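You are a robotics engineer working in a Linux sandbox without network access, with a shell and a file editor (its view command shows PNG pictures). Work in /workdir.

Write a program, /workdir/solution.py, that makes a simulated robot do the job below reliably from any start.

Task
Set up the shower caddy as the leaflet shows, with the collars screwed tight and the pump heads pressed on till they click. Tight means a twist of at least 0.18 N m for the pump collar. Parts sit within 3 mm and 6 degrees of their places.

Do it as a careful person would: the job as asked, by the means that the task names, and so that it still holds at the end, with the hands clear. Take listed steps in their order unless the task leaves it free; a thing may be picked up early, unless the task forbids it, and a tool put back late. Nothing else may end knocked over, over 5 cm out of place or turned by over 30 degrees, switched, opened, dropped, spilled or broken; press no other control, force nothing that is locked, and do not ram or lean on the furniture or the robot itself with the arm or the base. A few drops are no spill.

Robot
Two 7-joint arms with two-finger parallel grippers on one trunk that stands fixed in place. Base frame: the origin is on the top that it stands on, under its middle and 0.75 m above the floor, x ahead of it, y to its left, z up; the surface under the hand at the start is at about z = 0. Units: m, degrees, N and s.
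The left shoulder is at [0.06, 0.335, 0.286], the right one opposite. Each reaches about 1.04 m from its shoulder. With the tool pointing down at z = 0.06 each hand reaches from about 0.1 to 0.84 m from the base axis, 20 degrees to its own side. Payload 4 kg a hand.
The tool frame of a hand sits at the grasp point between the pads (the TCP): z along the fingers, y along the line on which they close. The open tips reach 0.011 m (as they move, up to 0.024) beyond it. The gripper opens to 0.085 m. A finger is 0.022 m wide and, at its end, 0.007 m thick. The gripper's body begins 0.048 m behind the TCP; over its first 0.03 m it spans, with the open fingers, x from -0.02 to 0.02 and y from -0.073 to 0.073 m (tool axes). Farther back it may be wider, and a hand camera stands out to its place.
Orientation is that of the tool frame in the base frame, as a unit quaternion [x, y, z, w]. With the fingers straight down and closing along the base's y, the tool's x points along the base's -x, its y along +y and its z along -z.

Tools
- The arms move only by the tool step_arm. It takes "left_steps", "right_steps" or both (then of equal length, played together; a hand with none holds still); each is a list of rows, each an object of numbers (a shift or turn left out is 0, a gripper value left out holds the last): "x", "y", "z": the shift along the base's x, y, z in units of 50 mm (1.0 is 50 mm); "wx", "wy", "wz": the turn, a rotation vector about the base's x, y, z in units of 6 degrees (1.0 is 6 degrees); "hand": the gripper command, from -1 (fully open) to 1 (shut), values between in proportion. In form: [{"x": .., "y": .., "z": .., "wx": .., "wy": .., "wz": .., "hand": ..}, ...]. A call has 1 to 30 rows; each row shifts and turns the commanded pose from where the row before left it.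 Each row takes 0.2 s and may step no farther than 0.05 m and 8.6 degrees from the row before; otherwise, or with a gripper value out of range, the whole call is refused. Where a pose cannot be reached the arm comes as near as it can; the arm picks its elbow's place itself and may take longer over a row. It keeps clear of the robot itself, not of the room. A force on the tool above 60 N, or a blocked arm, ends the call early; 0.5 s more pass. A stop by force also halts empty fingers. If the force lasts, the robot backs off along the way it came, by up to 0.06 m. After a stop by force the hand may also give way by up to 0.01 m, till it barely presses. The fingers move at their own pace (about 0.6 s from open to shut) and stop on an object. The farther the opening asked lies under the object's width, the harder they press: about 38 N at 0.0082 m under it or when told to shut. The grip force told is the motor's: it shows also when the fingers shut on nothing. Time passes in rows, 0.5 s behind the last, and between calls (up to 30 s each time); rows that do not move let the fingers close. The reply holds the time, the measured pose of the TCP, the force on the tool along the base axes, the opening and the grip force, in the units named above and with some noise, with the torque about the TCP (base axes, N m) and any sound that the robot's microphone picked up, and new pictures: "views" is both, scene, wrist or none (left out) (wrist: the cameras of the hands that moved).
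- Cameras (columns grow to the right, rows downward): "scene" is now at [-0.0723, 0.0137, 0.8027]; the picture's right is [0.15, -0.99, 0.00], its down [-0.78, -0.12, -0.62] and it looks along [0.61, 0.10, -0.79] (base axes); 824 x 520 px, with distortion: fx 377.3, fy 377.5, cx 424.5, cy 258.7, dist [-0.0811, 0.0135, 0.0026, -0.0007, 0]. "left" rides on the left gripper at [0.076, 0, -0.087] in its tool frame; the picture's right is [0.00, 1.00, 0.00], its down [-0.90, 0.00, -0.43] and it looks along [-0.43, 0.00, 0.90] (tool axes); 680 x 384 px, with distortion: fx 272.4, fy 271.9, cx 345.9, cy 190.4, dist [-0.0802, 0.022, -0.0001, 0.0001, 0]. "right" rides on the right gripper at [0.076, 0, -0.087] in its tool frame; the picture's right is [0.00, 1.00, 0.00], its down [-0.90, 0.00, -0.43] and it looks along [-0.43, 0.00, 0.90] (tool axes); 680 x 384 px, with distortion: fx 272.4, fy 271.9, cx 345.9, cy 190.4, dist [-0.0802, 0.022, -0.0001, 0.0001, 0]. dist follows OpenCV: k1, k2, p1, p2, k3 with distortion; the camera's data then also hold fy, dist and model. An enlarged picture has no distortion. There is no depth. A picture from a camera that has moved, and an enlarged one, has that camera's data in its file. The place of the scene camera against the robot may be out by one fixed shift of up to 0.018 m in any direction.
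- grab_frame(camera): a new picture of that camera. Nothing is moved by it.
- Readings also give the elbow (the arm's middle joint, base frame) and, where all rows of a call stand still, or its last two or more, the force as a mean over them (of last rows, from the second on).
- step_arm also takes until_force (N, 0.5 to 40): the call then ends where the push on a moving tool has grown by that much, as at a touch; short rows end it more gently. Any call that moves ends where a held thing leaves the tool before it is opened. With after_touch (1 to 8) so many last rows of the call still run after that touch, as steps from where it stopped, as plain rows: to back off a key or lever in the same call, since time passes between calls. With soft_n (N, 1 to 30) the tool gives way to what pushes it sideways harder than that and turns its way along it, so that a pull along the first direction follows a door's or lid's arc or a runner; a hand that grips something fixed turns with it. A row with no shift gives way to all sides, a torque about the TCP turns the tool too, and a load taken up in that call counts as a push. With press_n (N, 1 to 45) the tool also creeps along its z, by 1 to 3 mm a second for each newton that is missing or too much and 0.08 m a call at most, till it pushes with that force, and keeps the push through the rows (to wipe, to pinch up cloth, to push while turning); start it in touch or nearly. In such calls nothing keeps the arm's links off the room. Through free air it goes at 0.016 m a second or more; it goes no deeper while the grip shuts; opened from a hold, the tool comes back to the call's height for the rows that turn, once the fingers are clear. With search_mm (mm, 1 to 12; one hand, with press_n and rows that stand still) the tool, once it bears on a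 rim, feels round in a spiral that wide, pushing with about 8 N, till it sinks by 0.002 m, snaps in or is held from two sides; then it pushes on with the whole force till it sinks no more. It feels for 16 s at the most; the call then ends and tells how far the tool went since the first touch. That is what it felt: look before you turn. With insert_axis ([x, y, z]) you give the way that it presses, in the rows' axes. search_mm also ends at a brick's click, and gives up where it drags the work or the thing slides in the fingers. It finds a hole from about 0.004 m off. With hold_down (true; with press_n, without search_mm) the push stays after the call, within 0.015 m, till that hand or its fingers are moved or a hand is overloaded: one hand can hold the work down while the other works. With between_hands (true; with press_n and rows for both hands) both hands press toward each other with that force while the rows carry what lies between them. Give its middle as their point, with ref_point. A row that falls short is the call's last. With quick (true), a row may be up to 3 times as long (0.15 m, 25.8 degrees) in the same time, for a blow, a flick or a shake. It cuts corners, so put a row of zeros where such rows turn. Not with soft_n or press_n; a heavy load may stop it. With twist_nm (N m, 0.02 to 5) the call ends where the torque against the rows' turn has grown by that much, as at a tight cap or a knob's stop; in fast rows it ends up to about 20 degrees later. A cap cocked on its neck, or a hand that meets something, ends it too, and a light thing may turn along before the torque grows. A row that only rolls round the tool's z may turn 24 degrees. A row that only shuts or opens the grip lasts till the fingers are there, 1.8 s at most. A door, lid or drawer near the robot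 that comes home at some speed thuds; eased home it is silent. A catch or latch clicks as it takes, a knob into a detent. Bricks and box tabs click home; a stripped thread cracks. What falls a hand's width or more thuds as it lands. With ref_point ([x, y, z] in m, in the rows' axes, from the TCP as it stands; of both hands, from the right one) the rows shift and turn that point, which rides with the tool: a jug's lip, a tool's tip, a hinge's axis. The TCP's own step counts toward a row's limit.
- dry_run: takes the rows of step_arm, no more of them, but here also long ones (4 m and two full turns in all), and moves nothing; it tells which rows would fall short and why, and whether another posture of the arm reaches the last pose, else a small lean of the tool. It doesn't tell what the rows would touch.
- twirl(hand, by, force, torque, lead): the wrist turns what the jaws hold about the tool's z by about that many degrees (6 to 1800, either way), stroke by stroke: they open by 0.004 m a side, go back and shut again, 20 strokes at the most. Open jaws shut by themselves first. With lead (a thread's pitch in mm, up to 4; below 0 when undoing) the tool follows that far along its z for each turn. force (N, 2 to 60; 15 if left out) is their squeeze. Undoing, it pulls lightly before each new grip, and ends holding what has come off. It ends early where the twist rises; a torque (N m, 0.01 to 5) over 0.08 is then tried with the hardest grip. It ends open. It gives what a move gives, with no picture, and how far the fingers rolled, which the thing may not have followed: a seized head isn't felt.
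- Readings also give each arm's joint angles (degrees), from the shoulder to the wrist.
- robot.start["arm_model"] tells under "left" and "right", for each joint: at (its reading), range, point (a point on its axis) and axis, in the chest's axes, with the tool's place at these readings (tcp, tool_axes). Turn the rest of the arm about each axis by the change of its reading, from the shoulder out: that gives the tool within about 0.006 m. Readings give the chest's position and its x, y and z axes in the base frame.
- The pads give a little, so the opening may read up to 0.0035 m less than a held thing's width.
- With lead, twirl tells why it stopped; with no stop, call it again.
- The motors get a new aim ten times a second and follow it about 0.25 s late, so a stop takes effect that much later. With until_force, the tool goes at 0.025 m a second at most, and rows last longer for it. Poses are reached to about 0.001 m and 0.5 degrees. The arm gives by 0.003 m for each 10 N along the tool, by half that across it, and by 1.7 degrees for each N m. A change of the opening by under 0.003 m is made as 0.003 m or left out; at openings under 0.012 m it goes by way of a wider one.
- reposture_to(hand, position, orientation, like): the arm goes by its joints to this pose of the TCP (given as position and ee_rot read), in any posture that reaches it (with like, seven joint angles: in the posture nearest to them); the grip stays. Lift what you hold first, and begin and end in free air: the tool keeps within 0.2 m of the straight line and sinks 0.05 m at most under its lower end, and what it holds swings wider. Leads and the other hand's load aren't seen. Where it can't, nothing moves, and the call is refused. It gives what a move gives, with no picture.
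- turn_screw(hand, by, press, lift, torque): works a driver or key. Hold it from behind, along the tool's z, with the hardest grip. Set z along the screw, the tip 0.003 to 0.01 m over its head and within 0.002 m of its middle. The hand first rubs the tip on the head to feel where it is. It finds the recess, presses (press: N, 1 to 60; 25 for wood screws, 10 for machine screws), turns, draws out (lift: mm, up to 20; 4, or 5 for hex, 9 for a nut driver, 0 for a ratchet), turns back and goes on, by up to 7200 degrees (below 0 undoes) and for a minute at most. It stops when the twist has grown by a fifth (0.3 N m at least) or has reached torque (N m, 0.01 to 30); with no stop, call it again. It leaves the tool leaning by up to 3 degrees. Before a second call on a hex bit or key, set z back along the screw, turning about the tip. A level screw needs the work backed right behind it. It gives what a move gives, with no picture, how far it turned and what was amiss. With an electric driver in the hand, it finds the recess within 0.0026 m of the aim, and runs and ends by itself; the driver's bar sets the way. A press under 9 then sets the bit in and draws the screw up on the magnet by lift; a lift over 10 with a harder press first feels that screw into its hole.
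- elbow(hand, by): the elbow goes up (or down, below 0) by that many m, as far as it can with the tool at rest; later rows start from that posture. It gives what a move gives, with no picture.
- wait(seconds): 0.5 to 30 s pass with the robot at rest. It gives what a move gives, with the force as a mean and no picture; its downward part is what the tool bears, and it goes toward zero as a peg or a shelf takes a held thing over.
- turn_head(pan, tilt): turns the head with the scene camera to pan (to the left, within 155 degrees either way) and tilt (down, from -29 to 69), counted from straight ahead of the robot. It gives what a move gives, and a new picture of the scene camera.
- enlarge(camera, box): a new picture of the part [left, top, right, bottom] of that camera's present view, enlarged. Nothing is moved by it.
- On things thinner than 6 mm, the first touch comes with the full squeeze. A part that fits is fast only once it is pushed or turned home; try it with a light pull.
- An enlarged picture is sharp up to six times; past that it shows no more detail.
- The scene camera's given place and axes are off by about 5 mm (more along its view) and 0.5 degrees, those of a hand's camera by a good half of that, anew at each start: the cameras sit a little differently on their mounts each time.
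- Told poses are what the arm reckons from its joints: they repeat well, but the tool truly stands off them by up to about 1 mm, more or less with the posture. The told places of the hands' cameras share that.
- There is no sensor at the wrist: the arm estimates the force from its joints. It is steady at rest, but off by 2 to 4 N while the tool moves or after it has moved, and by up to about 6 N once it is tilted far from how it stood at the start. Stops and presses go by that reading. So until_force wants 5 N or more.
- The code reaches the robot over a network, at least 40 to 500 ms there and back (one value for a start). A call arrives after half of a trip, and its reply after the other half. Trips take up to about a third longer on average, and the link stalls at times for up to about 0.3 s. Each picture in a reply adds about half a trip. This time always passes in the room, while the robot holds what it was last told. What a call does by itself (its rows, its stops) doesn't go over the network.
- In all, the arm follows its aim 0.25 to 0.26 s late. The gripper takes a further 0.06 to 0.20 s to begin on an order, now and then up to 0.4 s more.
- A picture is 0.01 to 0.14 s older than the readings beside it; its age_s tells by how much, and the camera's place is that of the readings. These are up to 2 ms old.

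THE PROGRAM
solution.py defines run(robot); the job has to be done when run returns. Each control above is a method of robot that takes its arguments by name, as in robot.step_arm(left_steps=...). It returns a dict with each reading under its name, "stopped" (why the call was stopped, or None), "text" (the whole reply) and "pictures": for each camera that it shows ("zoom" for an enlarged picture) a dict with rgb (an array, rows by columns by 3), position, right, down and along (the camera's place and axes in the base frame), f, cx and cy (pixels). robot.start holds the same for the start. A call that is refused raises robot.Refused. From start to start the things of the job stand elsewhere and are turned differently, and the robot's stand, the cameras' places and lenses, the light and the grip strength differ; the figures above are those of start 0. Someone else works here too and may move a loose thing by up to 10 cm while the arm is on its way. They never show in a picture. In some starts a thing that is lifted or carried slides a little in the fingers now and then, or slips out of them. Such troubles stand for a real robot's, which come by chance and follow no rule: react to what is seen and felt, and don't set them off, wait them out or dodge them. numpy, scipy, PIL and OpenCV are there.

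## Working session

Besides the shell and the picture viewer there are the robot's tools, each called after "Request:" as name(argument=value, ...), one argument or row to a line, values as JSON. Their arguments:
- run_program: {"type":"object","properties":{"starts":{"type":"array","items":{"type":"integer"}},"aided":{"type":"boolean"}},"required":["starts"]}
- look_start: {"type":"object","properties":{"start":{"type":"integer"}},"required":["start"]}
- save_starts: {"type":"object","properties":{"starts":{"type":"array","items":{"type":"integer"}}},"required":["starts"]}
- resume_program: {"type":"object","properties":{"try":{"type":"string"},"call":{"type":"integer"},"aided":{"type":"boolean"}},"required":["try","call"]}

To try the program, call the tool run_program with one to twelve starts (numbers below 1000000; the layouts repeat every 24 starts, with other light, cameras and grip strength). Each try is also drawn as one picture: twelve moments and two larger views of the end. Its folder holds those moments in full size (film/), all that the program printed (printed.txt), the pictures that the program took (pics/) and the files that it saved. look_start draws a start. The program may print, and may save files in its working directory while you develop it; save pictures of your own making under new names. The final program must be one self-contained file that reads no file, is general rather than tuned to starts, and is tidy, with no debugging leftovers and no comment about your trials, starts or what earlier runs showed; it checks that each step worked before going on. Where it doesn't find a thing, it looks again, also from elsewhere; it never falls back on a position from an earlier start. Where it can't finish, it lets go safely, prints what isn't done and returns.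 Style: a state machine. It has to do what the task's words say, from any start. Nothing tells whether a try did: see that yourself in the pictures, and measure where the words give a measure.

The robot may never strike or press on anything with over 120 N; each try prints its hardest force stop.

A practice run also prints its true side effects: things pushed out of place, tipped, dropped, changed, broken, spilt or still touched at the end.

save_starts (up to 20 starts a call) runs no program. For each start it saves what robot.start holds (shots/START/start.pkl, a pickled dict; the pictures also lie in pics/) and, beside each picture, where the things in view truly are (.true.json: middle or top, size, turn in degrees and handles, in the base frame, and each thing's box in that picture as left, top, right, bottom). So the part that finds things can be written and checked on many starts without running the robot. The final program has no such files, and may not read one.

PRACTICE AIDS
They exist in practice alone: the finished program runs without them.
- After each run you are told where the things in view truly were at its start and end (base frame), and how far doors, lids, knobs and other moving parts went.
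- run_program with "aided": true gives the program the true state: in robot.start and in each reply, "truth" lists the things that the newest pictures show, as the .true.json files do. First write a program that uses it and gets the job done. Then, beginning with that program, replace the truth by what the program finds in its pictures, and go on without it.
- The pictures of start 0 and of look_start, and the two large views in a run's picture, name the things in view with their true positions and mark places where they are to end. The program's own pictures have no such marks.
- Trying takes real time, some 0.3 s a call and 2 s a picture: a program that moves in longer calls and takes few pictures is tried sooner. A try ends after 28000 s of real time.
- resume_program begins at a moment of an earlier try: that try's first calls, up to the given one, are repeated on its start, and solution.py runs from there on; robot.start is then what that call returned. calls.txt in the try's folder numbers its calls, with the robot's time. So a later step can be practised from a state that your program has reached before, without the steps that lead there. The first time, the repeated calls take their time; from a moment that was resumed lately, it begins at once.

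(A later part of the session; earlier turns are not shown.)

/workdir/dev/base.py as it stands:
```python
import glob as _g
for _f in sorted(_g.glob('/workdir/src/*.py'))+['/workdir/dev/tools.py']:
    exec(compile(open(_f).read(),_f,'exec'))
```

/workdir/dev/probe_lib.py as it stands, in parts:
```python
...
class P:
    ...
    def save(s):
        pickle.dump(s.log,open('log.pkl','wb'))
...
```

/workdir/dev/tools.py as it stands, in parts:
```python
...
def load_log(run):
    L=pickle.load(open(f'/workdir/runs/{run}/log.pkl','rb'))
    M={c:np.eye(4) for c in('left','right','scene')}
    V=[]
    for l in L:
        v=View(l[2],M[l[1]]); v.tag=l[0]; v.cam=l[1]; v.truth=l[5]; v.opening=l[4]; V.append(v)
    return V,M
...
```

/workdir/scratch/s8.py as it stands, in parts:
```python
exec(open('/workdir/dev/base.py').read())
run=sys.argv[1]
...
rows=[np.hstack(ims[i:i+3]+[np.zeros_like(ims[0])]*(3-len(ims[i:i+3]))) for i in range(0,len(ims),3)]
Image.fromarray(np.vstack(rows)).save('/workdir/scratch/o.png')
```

Request:
run_program(
  starts=[14,15,16,17,18,19,20,21,22,23],
  aided=true,
)

```text
start 14: the program ran to its end; ended at 81 s after 32 calls; force stops 0; side effects: none; picture: runs/010_start14/film.png
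truly, at the start (base frame, m): shower caddy middle [0.519, -0.041, 0.015], turned -73.0 degrees; refill bottle middle [0.689, -0.329, 0.068], turned 135.0 degrees; pump tube middle [0.295, 0.073, 0.084], turned 135.0 degrees; name plate middle [0.689, -0.223, 0.021], turned 135.0 degrees; refill bottle middle [0.545, -0.305, 0.055], turned 131.0 degrees; pump tube middle [0.242, 0.126, 0.084], turned 135.0 degrees; name plate middle [0.795, -0.329, 0.021], turned 135.0 degrees; refill bottle middle [0.702, -0.436, 0.06], turned -135.0 degrees; pump tube middle [0.189, 0.179, 0.084], turned 135.0 degrees; name plate middle [0.742, -0.276, 0.021], turned 135.0 degrees; drip dish middle [0.896, -0.261, 0.023], turned -89.0 degrees; soap grid middle [0.803, -0.209, 0.02], turned 135.0 degrees; olive soap middle [0.718, -0.166, 0.023], turned 111.0 degrees; hand brush middle [0.3, 0.17, 0.054], turned -101.0 degrees; pump collar middle [0.464, 0.227, 0.019], turned -83.0 degrees; pump head middle [0.391, 0.17, 0.032], turned 135.0 degrees
truly, at the end (base frame, m): shower caddy middle [0.519, -0.041, 0.015], turned -73.0 degrees; refill bottle middle [0.689, -0.329, 0.068], turned 135.0 degrees; pump tube middle [0.295, 0.073, 0.084], turned 135.0 degrees; name plate middle [0.689, -0.223, 0.021], turned 135.0 degrees; refill bottle middle [0.545, -0.305, 0.055], turned 131.0 degrees; pump tube middle [0.242, 0.126, 0.084], turned 135.0 degrees; name plate middle [0.795, -0.329, 0.021], turned 135.0 degrees; refill bottle middle [0.702, -0.436, 0.06], turned -135.0 degrees; pump tube middle [0.189, 0.179, 0.084], turned 135.0 degrees; name plate middle [0.742, -0.276, 0.021], turned 135.0 degrees; drip dish middle [0.896, -0.261, 0.023], turned -89.0 degrees; soap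 grid middle [0.803, -0.209, 0.02], turned 135.0 degrees; olive soap middle [0.718, -0.166, 0.023], turned 111.0 degrees; hand brush middle [0.3, 0.17, 0.054], turned -101.0 degrees; pump collar middle [0.464, 0.227, 0.019], turned -83.0 degrees; pump head middle [0.391, 0.17, 0.032], turned 135.0 degrees

start 15: the program ran to its end; ended at 75 s after 32 calls; force stops 0; side effects: none; picture: runs/010_start15/film.png
truly, at the start (base frame, m): shower caddy middle [0.581, -0.08, 0.015], turned 58.0 degrees; refill bottle middle [0.688, -0.356, 0.068], turned -79.0 degrees; pump tube middle [0.29, 0.071, 0.084], turned 135.0 degrees; name plate middle [0.689, -0.223, 0.021], turned 135.0 degrees; refill bottle middle [0.597, -0.27, 0.068], turned -46.0 degrees; pump tube middle [0.237, 0.124, 0.084], turned 135.0 degrees; name plate middle [0.795, -0.329, 0.021], turned 135.0 degrees; refill bottle middle [0.842, -0.436, 0.025], turned -87.0 degrees; pump tube middle [0.184, 0.177, 0.084], turned 135.0 degrees; name plate middle [0.742, -0.276, 0.021], turned 135.0 degrees; drip dish middle [0.926, -0.252, 0.023], turned 52.0 degrees; soap grid middle [0.841, -0.162, 0.02], turned 179.0 degrees; olive soap middle [0.745, -0.101, 0.021], turned 113.0 degrees; hand brush middle [0.205, 0.044, 0.044], turned 34.0 degrees; pump collar middle [0.44, 0.243, 0.019], turned -30.0 degrees; pump head middle [0.386, 0.166, 0.032], turned 135.0 degrees
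truly, at the end (base frame, m): shower caddy middle [0.581, -0.08, 0.015], turned 58.0 degrees; refill bottle middle [0.688, -0.356, 0.068], turned -79.0 degrees; pump tube middle [0.29, 0.071, 0.084], turned 135.0 degrees; name plate middle [0.689, -0.223, 0.021], turned 135.0 degrees; refill bottle middle [0.597, -0.27, 0.068], turned -46.0 degrees; pump tube middle [0.237, 0.124, 0.084], turned 135.0 degrees; name plate middle [0.795, -0.329, 0.021], turned 135.0 degrees; refill bottle middle [0.842, -0.436, 0.025], turned -87.0 degrees; pump tube middle [0.184, 0.177, 0.084], turned 135.0 degrees; name plate middle [0.742, -0.276, 0.021], turned 135.0 degrees; drip dish middle [0.926, -0.252, 0.023], turned 52.0 degrees; soap grid middle [0.841, -0.162, 0.02], turned 179.0 degrees; olive soap middle [0.745, -0.101, 0.021], turned 113.0 degrees; hand brush middle [0.205, 0.044, 0.044], turned 34.0 degrees; pump collar middle [0.44, 0.243, 0.019], turned -30.0 degrees; pump head middle [0.386, 0.166, 0.032], turned 135.0 degrees

start 16: the program ran to its end; ended at 68 s after 32 calls; force stops 0; side effects: none; picture: runs/010_start16/film.png
truly, at the start (base frame, m): shower caddy middle [0.555, -0.035, 0.015], turned -80.0 degrees; refill bottle middle [0.405, -0.37, 0.068], turned 90.0 degrees; pump tube middle [0.405, 0.195, 0.084], turned 90.0 degrees; name plate middle [0.48, -0.295, 0.021], turned 90.0 degrees; refill bottle middle [0.383, -0.257, 0.068], turned 114.0 degrees; pump tube middle [0.405, 0.27, 0.084], turned 90.0 degrees; name plate middle [0.48, -0.445, 0.021], turned 90.0 degrees; refill bottle middle [0.343, -0.446, 0.063], turned -125.0 degrees; pump tube middle [0.405, 0.345, 0.084], turned 90.0 degrees; name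 plate middle [0.48, -0.37, 0.021], turned 90.0 degrees; drip dish middle [0.629, -0.475, 0.023], turned 74.0 degrees; soap grid middle [0.57, -0.365, 0.02], turned 90.0 degrees; olive soap middle [0.57, -0.29, 0.023], turned 90.0 degrees; hand brush middle [0.602, 0.341, 0.054], turned 132.0 degrees; pump collar middle [0.598, 0.218, 0.019], turned 96.0 degrees; pump head middle [0.54, 0.195, 0.032], turned 90.0 degrees
truly, at the end (base frame, m): shower caddy middle [0.555, -0.035, 0.015], turned -80.0 degrees; refill bottle middle [0.405, -0.37, 0.068], turned 90.0 degrees; pump tube middle [0.405, 0.195, 0.084], turned 90.0 degrees; name plate middle [0.48, -0.295, 0.021], turned 90.0 degrees; refill bottle middle [0.383, -0.257, 0.068], turned 114.0 degrees; pump tube middle [0.405, 0.27, 0.084], turned 90.0 degrees; name plate middle [0.48, -0.445, 0.021], turned 90.0 degrees; refill bottle middle [0.343, -0.446, 0.063], turned -125.0 degrees; pump tube middle [0.405, 0.345, 0.084], turned 90.0 degrees; name plate middle [0.48, -0.37, 0.021], turned 90.0 degrees; drip dish middle [0.629, -0.475, 0.023], turned 74.0 degrees; soap grid middle [0.57, -0.365, 0.02], turned 90.0 degrees; olive soap middle [0.57, -0.29, 0.023], turned 90.0 degrees; hand brush middle [0.602, 0.341, 0.054], turned 132.0 degrees; pump collar middle [0.598, 0.218, 0.019], turned 96.0 degrees; pump head middle [0.54, 0.195, 0.032], turned 90.0 degrees

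start 17: the program ran to its end; ended at 70 s after 33 calls; force stops 0; side effects: none; picture: runs/010_start17/film.png
truly, at the start (base frame, m): shower caddy middle [0.557, 0.016, 0.015], turned 160.0 degrees; refill bottle middle [0.689, -0.329, 0.068], turned 135.0 degrees; pump tube middle [0.29, 0.071, 0.084], turned 135.0 degrees; name plate middle [0.689, -0.223, 0.021], turned 135.0 degrees; refill bottle middle [0.622, -0.29, 0.068], turned -115.0 degrees; pump tube middle [0.237, 0.124, 0.084], turned 135.0 degrees; name plate middle [0.795, -0.329, 0.021], turned 135.0 degrees; refill bottle middle [0.744, -0.402, 0.068], turned 16.0 degrees; pump tube middle [0.184, 0.177, 0.084], turned 135.0 degrees; name plate middle [0.742, -0.276, 0.021], turned 135.0 degrees; drip dish middle [0.901, -0.297, 0.021], turned -109.0 degrees; soap grid middle [0.803, -0.209, 0.02], turned 135.0 degrees; olive soap middle [0.75, -0.156, 0.023], turned 135.0 degrees; hand brush middle [0.323, 0.336, 0.054], turned -16.0 degrees; pump collar middle [0.449, 0.217, 0.019], turned 27.0 degrees; pump head middle [0.386, 0.166, 0.032], turned 135.0 degrees
truly, at the end (base frame, m): shower caddy middle [0.557, 0.016, 0.015], turned 160.0 degrees; refill bottle middle [0.689, -0.329, 0.068], turned 135.0 degrees; pump tube middle [0.29, 0.071, 0.084], turned 135.0 degrees; name plate middle [0.689, -0.223, 0.021], turned 135.0 degrees; refill bottle middle [0.622, -0.29, 0.068], turned -115.0 degrees; pump tube middle [0.237, 0.124, 0.084], turned 135.0 degrees; name plate middle [0.795, -0.329, 0.021], turned 135.0 degrees; refill bottle middle [0.744, -0.402, 0.068], turned 16.0 degrees; pump tube middle [0.184, 0.177, 0.084], turned 135.0 degrees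; name plate middle [0.742, -0.276, 0.021], turned 135.0 degrees; drip dish middle [0.901, -0.297, 0.021], turned -109.0 degrees; soap grid middle [0.803, -0.209, 0.02], turned 135.0 degrees; olive soap middle [0.75, -0.156, 0.023], turned 135.0 degrees; hand brush middle [0.323, 0.336, 0.054], turned -16.0 degrees; pump collar middle [0.449, 0.217, 0.019], turned 27.0 degrees; pump head middle [0.386, 0.166, 0.032], turned 135.0 degrees

start 18: the program ran to its end; ended at 70 s after 33 calls; force stops 0; side effects: none; picture: runs/010_start18/film.png
truly, at the start (base frame, m): shower caddy middle [0.51, -0.027, 0.015], turned -107.0 degrees; refill bottle middle [0.678, -0.34, 0.068], turned -158.0 degrees; pump tube middle [0.29, 0.071, 0.084], turned 135.0 degrees; name plate middle [0.689, -0.223, 0.021], turned 135.0 degrees; refill bottle middle [0.499, -0.245, 0.025], turned -107.0 degrees; pump tube middle [0.237, 0.124, 0.084], turned 135.0 degrees; name plate middle [0.795, -0.329, 0.021], turned 135.0 degrees; refill bottle middle [0.742, -0.382, 0.068], turned 135.0 degrees; pump tube middle [0.184, 0.177, 0.084], turned 135.0 degrees; name plate middle [0.742, -0.276, 0.021], turned 135.0 degrees; drip dish middle [0.877, -0.28, 0.023], turned -61.0 degrees; soap grid middle [0.803, -0.209, 0.02], turned 135.0 degrees; olive soap middle [0.779, -0.11, 0.023], turned 78.0 degrees; hand brush middle [0.302, 0.33, 0.054], turned 45.0 degrees; pump collar middle [0.429, 0.206, 0.019], turned 121.0 degrees; pump head middle [0.386, 0.166, 0.032], turned 135.0 degrees
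truly, at the end (base frame, m): shower caddy middle [0.51, -0.027, 0.015], turned -107.0 degrees; refill bottle middle [0.678, -0.34, 0.068], turned -158.0 degrees; pump tube middle [0.29, 0.071, 0.084], turned 135.0 degrees; name plate middle [0.689, -0.223, 0.021], turned 135.0 degrees; refill bottle middle [0.499, -0.245, 0.025], turned -107.0 degrees; pump tube middle [0.237, 0.124, 0.084], turned 135.0 degrees; name plate middle [0.795, -0.329, 0.021], turned 135.0 degrees; refill bottle middle [0.742, -0.382, 0.068], turned 135.0 degrees; pump tube middle [0.184, 0.177, 0.084], turned 135.0 degrees; name plate middle [0.742, -0.276, 0.021], turned 135.0 degrees; drip dish middle [0.877, -0.28, 0.023], turned -61.0 degrees; soap grid middle [0.803, -0.209, 0.02], turned 135.0 degrees; olive soap middle [0.779, -0.11, 0.023], turned 78.0 degrees; hand brush middle [0.302, 0.33, 0.054], turned 45.0 degrees; pump collar middle [0.429, 0.206, 0.019], turned 121.0 degrees; pump head middle [0.386, 0.166, 0.032], turned 135.0 degrees

start 19: the program ran to its end; ended at 80 s after 32 calls; force stops 0; side effects: none; picture: runs/010_start19/film.png
truly, at the start (base frame, m): shower caddy middle [0.52, -0.075, 0.015], turned 134.0 degrees; refill bottle middle [0.63, -0.416, 0.025], turned 134.0 degrees; pump tube middle [0.271, 0.059, 0.084], turned 132.0 degrees; name plate middle [0.69, -0.223, 0.021], turned 136.0 degrees; refill bottle middle [0.62, -0.29, 0.068], turned -42.0 degrees; pump tube middle [0.22, 0.115, 0.084], turned 132.0 degrees; name plate middle [0.797, -0.328, 0.021], turned 136.0 degrees; refill bottle middle [0.767, -0.402, 0.068], turned -52.0 degrees; pump tube middle [0.17, 0.171, 0.084], turned 132.0 degrees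; name plate middle [0.744, -0.275, 0.021], turned 136.0 degrees; drip dish middle [0.915, -0.245, 0.023], turned -74.0 degrees; soap grid middle [0.803, -0.188, 0.02], turned 158.0 degrees; olive soap middle [0.747, -0.1, 0.022], turned -85.0 degrees; hand brush middle [0.312, 0.302, 0.054], turned 96.0 degrees; pump collar middle [0.401, 0.216, 0.019], turned 142.0 degrees; pump head middle [0.371, 0.15, 0.032], turned 132.0 degrees
truly, at the end (base frame, m): shower caddy middle [0.52, -0.075, 0.015], turned 134.0 degrees; refill bottle middle [0.63, -0.416, 0.025], turned 134.0 degrees; pump tube middle [0.271, 0.059, 0.084], turned 132.0 degrees; name plate middle [0.69, -0.223, 0.021], turned 136.0 degrees; refill bottle middle [0.62, -0.29, 0.068], turned -42.0 degrees; pump tube middle [0.22, 0.115, 0.084], turned 132.0 degrees; name plate middle [0.797, -0.328, 0.021], turned 136.0 degrees; refill bottle middle [0.767, -0.402, 0.068], turned -52.0 degrees; pump tube middle [0.17, 0.171, 0.084], turned 132.0 degrees; name plate middle [0.744, -0.275, 0.021], turned 136.0 degrees; drip dish middle [0.915, -0.245, 0.023], turned -74.0 degrees; soap grid middle [0.803, -0.188, 0.02], turned 158.0 degrees; olive soap middle [0.747, -0.1, 0.022], turned -85.0 degrees; hand brush middle [0.312, 0.302, 0.054], turned 96.0 degrees; pump collar middle [0.401, 0.216, 0.019], turned 142.0 degrees; pump head middle [0.371, 0.15, 0.032], turned 132.0 degrees

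start 20: the program ran to its end; ended at 76 s after 32 calls; force stops 0; side effects: none; picture: runs/010_start20/film.png
truly, at the start (base frame, m): shower caddy middle [0.486, -0.088, 0.015], turned -21.0 degrees; refill bottle middle [0.396, -0.358, 0.068], turned 85.0 degrees; pump tube middle [0.426, 0.192, 0.084], turned 95.0 degrees; name plate middle [0.477, -0.289, 0.021], turned 85.0 degrees; refill bottle middle [0.402, -0.283, 0.068], turned 85.0 degrees; pump tube middle [0.42, 0.266, 0.084], turned 95.0 degrees; name plate middle [0.465, -0.439, 0.021], turned 85.0 degrees; refill bottle middle [0.412, -0.448, 0.068], turned -138.0 degrees; pump tube middle [0.413, 0.341, 0.084], turned 95.0 degrees; name plate middle [0.471, -0.364, 0.021], turned 85.0 degrees; drip dish middle [0.569, -0.492, 0.022], turned 118.0 degrees; soap grid middle [0.54, -0.366, 0.02], turned 101.0 degrees; olive soap middle [0.639, -0.278, 0.022], turned 71.0 degrees; hand brush middle [0.472, 0.248, 0.054], turned -151.0 degrees; pump collar middle [0.491, 0.197, 0.019], turned 95.0 degrees; pump head middle [0.561, 0.203, 0.032], turned 95.0 degrees
truly, at the end (base frame, m): shower caddy middle [0.486, -0.088, 0.015], turned -21.0 degrees; refill bottle middle [0.396, -0.358, 0.068], turned 85.0 degrees; pump tube middle [0.426, 0.192, 0.084], turned 95.0 degrees; name plate middle [0.477, -0.289, 0.021], turned 85.0 degrees; refill bottle middle [0.402, -0.283, 0.068], turned 85.0 degrees; pump tube middle [0.42, 0.266, 0.084], turned 95.0 degrees; name plate middle [0.465, -0.439, 0.021], turned 85.0 degrees; refill bottle middle [0.412, -0.448, 0.068], turned -138.0 degrees; pump tube middle [0.413, 0.341, 0.084], turned 95.0 degrees; name plate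 middle [0.471, -0.364, 0.021], turned 85.0 degrees; drip dish middle [0.569, -0.492, 0.022], turned 118.0 degrees; soap grid middle [0.54, -0.366, 0.02], turned 101.0 degrees; olive soap middle [0.639, -0.278, 0.022], turned 71.0 degrees; hand brush middle [0.472, 0.248, 0.054], turned -151.0 degrees; pump collar middle [0.491, 0.197, 0.019], turned 95.0 degrees; pump head middle [0.561, 0.203, 0.032], turned 95.0 degrees

start 21: the program ran to its end; ended at 70 s after 32 calls; force stops 0; side effects: none; picture: runs/010_start21/film.png
truly, at the start (base frame, m): shower caddy middle [0.489, -0.07, 0.015], turned 132.0 degrees; refill bottle middle [0.684, -0.332, 0.068], turned 136.0 degrees; pump tube middle [0.282, 0.062, 0.084], turned 136.0 degrees; name plate middle [0.682, -0.226, 0.021], turned 136.0 degrees; refill bottle middle [0.61, -0.261, 0.068], turned 29.0 degrees; pump tube middle [0.229, 0.114, 0.084], turned 136.0 degrees; name plate middle [0.79, -0.329, 0.021], turned 136.0 degrees; refill bottle middle [0.752, -0.406, 0.068], turned -110.0 degrees; pump tube middle [0.175, 0.167, 0.084], turned 136.0 degrees; name plate middle [0.736, -0.277, 0.021], turned 136.0 degrees; drip dish middle [0.866, -0.262, 0.023], turned 151.0 degrees; soap grid middle [0.794, -0.209, 0.02], turned 136.0 degrees; olive soap middle [0.784, -0.096, 0.021], turned -74.0 degrees; hand brush middle [0.321, 0.287, 0.054], turned 125.0 degrees; pump collar middle [0.478, 0.207, 0.014], turned 92.0 degrees; pump head middle [0.377, 0.158, 0.032], turned 136.0 degrees
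truly, at the end (base frame, m): shower caddy middle [0.489, -0.07, 0.015], turned 132.0 degrees; refill bottle middle [0.684, -0.332, 0.068], turned 136.0 degrees; pump tube middle [0.282, 0.062, 0.084], turned 136.0 degrees; name plate middle [0.682, -0.226, 0.021], turned 136.0 degrees; refill bottle middle [0.61, -0.261, 0.068], turned 29.0 degrees; pump tube middle [0.229, 0.114, 0.084], turned 136.0 degrees; name plate middle [0.79, -0.329, 0.021], turned 136.0 degrees; refill bottle middle [0.752, -0.406, 0.068], turned -110.0 degrees; pump tube middle [0.175, 0.167, 0.084], turned 136.0 degrees; name plate middle [0.736, -0.277, 0.021], turned 136.0 degrees; drip dish middle [0.866, -0.262, 0.023], turned 151.0 degrees; soap grid middle [0.794, -0.209, 0.02], turned 136.0 degrees; olive soap middle [0.784, -0.096, 0.021], turned -74.0 degrees; hand brush middle [0.321, 0.287, 0.054], turned 125.0 degrees; pump collar middle [0.478, 0.207, 0.014], turned 92.0 degrees; pump head middle [0.377, 0.158, 0.032], turned 136.0 degrees

start 22: the program ran to its end; ended at 76 s after 33 calls; force stops 0; side effects: none; picture: runs/010_start22/film.png
truly, at the start (base frame, m): shower caddy middle [0.501, -0.13, 0.015], turned -162.0 degrees; refill bottle middle [0.37, -0.374, 0.068], turned -78.0 degrees; pump tube middle [0.405, 0.195, 0.084], turned 90.0 degrees; name plate middle [0.465, -0.301, 0.021], turned 86.0 degrees; refill bottle middle [0.39, -0.296, 0.068], turned 86.0 degrees; pump tube middle [0.405, 0.27, 0.084], turned 90.0 degrees; name plate middle [0.456, -0.45, 0.021], turned 86.0 degrees; refill bottle middle [0.402, -0.468, 0.068], turned 76.0 degrees; pump tube middle [0.405, 0.345, 0.084], turned 90.0 degrees; name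 plate middle [0.461, -0.376, 0.021], turned 86.0 degrees; drip dish middle [0.546, -0.456, 0.023], turned 86.0 degrees; soap grid middle [0.551, -0.376, 0.02], turned 86.0 degrees; olive soap middle [0.555, -0.301, 0.023], turned 86.0 degrees; hand brush middle [0.611, 0.353, 0.054], turned 60.0 degrees; pump collar middle [0.625, 0.222, 0.019], turned 172.0 degrees; pump head middle [0.54, 0.195, 0.032], turned 90.0 degrees
truly, at the end (base frame, m): shower caddy middle [0.501, -0.13, 0.015], turned -162.0 degrees; refill bottle middle [0.37, -0.374, 0.068], turned -78.0 degrees; pump tube middle [0.405, 0.195, 0.084], turned 90.0 degrees; name plate middle [0.465, -0.301, 0.021], turned 86.0 degrees; refill bottle middle [0.39, -0.296, 0.068], turned 86.0 degrees; pump tube middle [0.405, 0.27, 0.084], turned 90.0 degrees; name plate middle [0.456, -0.45, 0.021], turned 86.0 degrees; refill bottle middle [0.402, -0.468, 0.068], turned 76.0 degrees; pump tube middle [0.405, 0.345, 0.084], turned 90.0 degrees; name plate middle [0.461, -0.376, 0.021], turned 86.0 degrees; drip dish middle [0.546, -0.456, 0.023], turned 86.0 degrees; soap grid middle [0.551, -0.376, 0.02], turned 86.0 degrees; olive soap middle [0.555, -0.301, 0.023], turned 86.0 degrees; hand brush middle [0.611, 0.353, 0.054], turned 60.0 degrees; pump collar middle [0.625, 0.222, 0.019], turned 172.0 degrees; pump head middle [0.54, 0.195, 0.032], turned 90.0 degrees

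start 23: the program ran to its end; ended at 67 s after 32 calls; force stops 0; side effects: none; picture: runs/010_start23/film.png
truly, at the start (base frame, m): shower caddy middle [0.466, -0.05, 0.015], turned 135.0 degrees; refill bottle middle [0.471, -0.379, 0.068], turned 98.0 degrees; pump tube middle [0.41, 0.194, 0.084], turned 88.0 degrees; name plate middle [0.515, -0.302, 0.021], turned 90.0 degrees; refill bottle middle [0.44, -0.302, 0.068], turned 90.0 degrees; pump tube middle [0.412, 0.269, 0.084], turned 88.0 degrees; name plate middle [0.515, -0.452, 0.021], turned 90.0 degrees; refill bottle middle [0.362, -0.533, 0.025], turned -53.0 degrees; pump tube middle [0.414, 0.344, 0.084], turned 88.0 degrees; name plate middle [0.515, -0.377, 0.021], turned 90.0 degrees; drip dish middle [0.597, -0.495, 0.023], turned -66.0 degrees; soap grid middle [0.605, -0.372, 0.02], turned 90.0 degrees; olive soap middle [0.617, -0.274, 0.023], turned -56.0 degrees; hand brush middle [0.607, 0.264, 0.054], turned 88.0 degrees; pump collar middle [0.477, 0.215, 0.019], turned -77.0 degrees; pump head middle [0.545, 0.19, 0.032], turned 88.0 degrees
truly, at the end (base frame, m): shower caddy middle [0.466, -0.05, 0.015], turned 135.0 degrees; refill bottle middle [0.471, -0.379, 0.068], turned 98.0 degrees; pump tube middle [0.41, 0.194, 0.084], turned 88.0 degrees; name plate middle [0.515, -0.302, 0.021], turned 90.0 degrees; refill bottle middle [0.44, -0.302, 0.068], turned 90.0 degrees; pump tube middle [0.412, 0.269, 0.084], turned 88.0 degrees; name plate middle [0.515, -0.452, 0.021], turned 90.0 degrees; refill bottle middle [0.362, -0.533, 0.025], turned -53.0 degrees; pump tube middle [0.414, 0.344, 0.084], turned 88.0 degrees; name plate middle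 [0.515, -0.377, 0.021], turned 90.0 degrees; drip dish middle [0.597, -0.495, 0.023], turned -66.0 degrees; soap grid middle [0.605, -0.372, 0.02], turned 90.0 degrees; olive soap middle [0.617, -0.274, 0.023], turned -56.0 degrees; hand brush middle [0.607, 0.264, 0.054], turned 88.0 degrees; pump collar middle [0.477, 0.215, 0.019], turned -77.0 degrees; pump head middle [0.545, 0.19, 0.032], turned 88.0 degrees
```

```bash
cd /workdir
mkdir -p data; for i in $(seq 0 23); do d=$(ls -d runs/008_start$i runs/009_start$i runs/010_start$i 2>/dev/null); ln -sfn ../$d data/$i; done; ls data/*/log.pkl | wc -l; cat runs/010_*/printed.txt | head; df -h /workdir | tail -1
cat > scratch/s9.py <<'E'
exec(open('/workdir/dev/base.py').read())
from PIL import Image
cam=sys.argv[1]; k=int(sys.argv[2]); ids=list(map(int,sys.argv[3:]))
ims=[]
for i in ids:
    V,M=load_log(f'../data/{i}')
    v=[v for v in V if v.cam==cam and v.tag=='board'][k]
    im=v.rgb.copy(); cv2.putText(im,str(i),(5,30),0,1,(255,0,0),2); ims.append(cv2.resize(im,(660,374)))
rows=[np.hstack(ims[i:i+3]+[np.zeros_like(ims[0])]*(3-len(ims[i:i+3]))) for i in range(0,len(ims),3)]
Image.fromarray(np.vstack(rows)).save('/workdir/scratch/o.png')
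E
python3 scratch/s9.py left 0 0 2 3 4 5 6 7 8 9 10 11 12
```

```text
24
/dev/vda        252G  2.3G   79G   3% /
```

View /workdir/scratch/o.png

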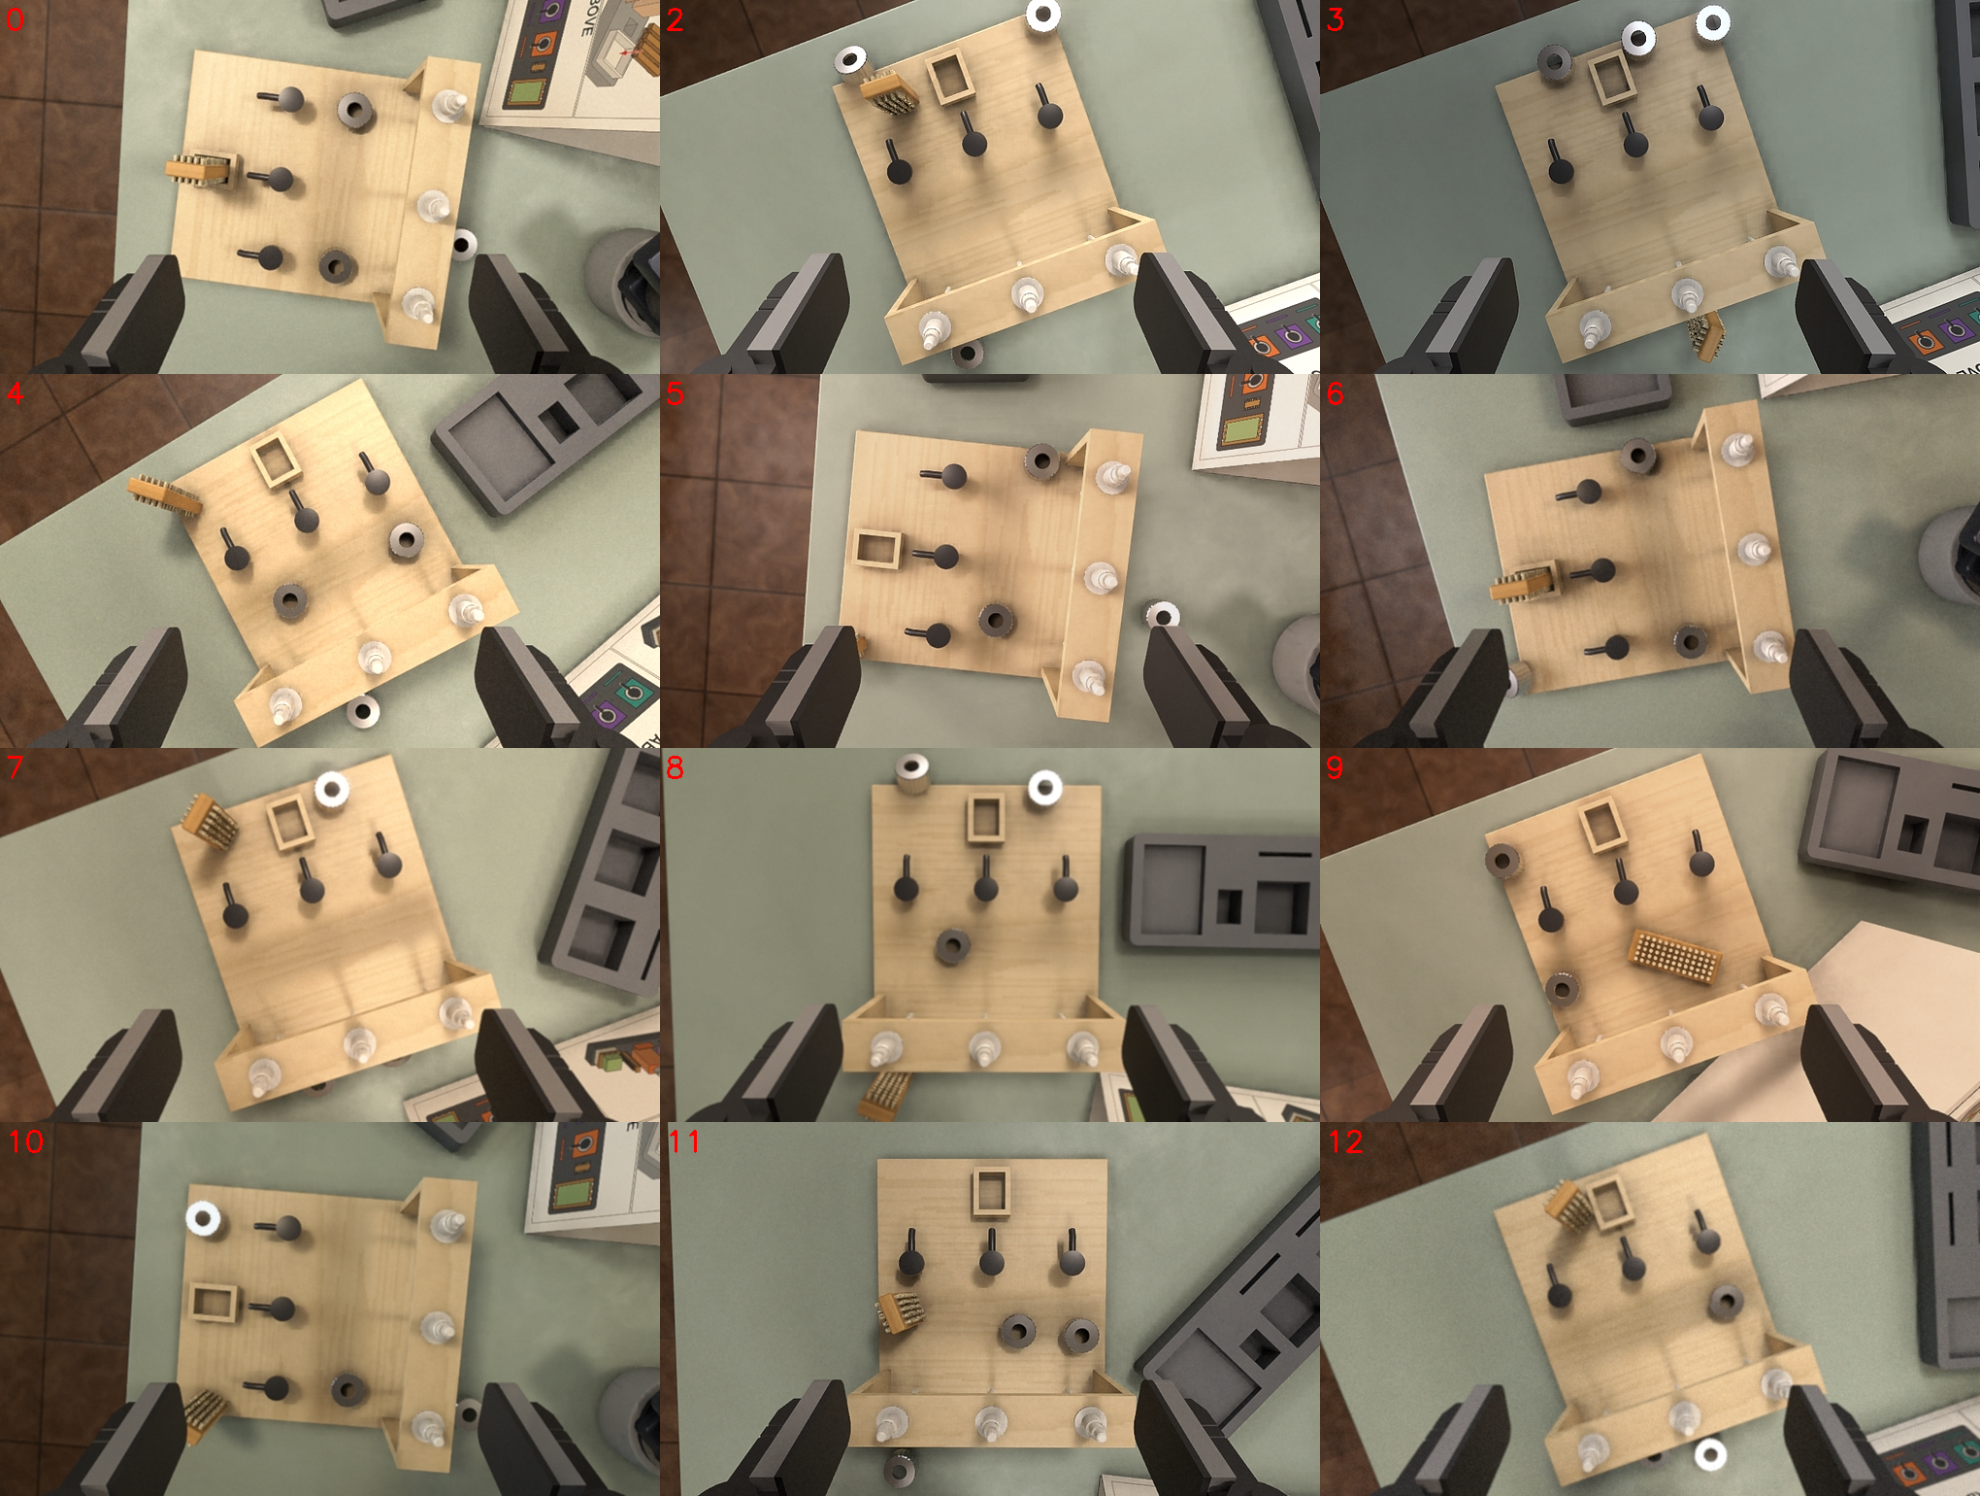

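```bash
cd /workdir; sed -i 's/(660,374)/(500,283)/; s/i+3\]/i+4]/g; s/(3-len/(4-len/; s/len(ims),3)/len(ims),4)/' scratch/s9.py; python3 scratch/s9.py left 0 13 14 15 16 17 18 19 20 21 22 23 1; cp scratch/o.png scratch/o1.png
cat > scratch/s10.py <<'E'
exec(open('/workdir/dev/base.py').read())
from PIL import Image
ims=[]
for i in range(24):
    V,M=load_log(f'../data/{i}')
    best=None
    for v in V[1:]:
        if v.tag=='board' and v.cam=='right': continue
        hsv=cv2.cvtColor(v.rgb,cv2.COLOR_RGB2HSV)
        white=((hsv[...,1]<30)&(hsv[...,2]>170)).astype(np.float32)
        pur=((hsv[...,0]>125)&(hsv[...,0]<150)&(hsv[...,1]>70)).astype(np.float32)
        s=cv2.blur(pur*cv2.blur(white,(61,61)),(41,41)); y,x=np.unravel_index(s.argmax(),s.shape)
        if best is None or s.max()>best[0]: best=(s.max(),v,x,y)
    _,v,x,y=best; x=int(np.clip(x,90,590)); y=int(np.clip(y,90,294))
    im=cv2.resize(v.rgb[y-90:y+90,x-90:x+90],(240,240)); cv2.putText(im,str(i),(5,30),0,1,(255,0,0),2); ims.append(im)
Image.fromarray(np.vstack([np.hstack(ims[i:i+8]) for i in range(0,24,8)])).save('/workdir/scratch/o2.png')
E
python3 scratch/s10.py
```

```text
(no output)
```

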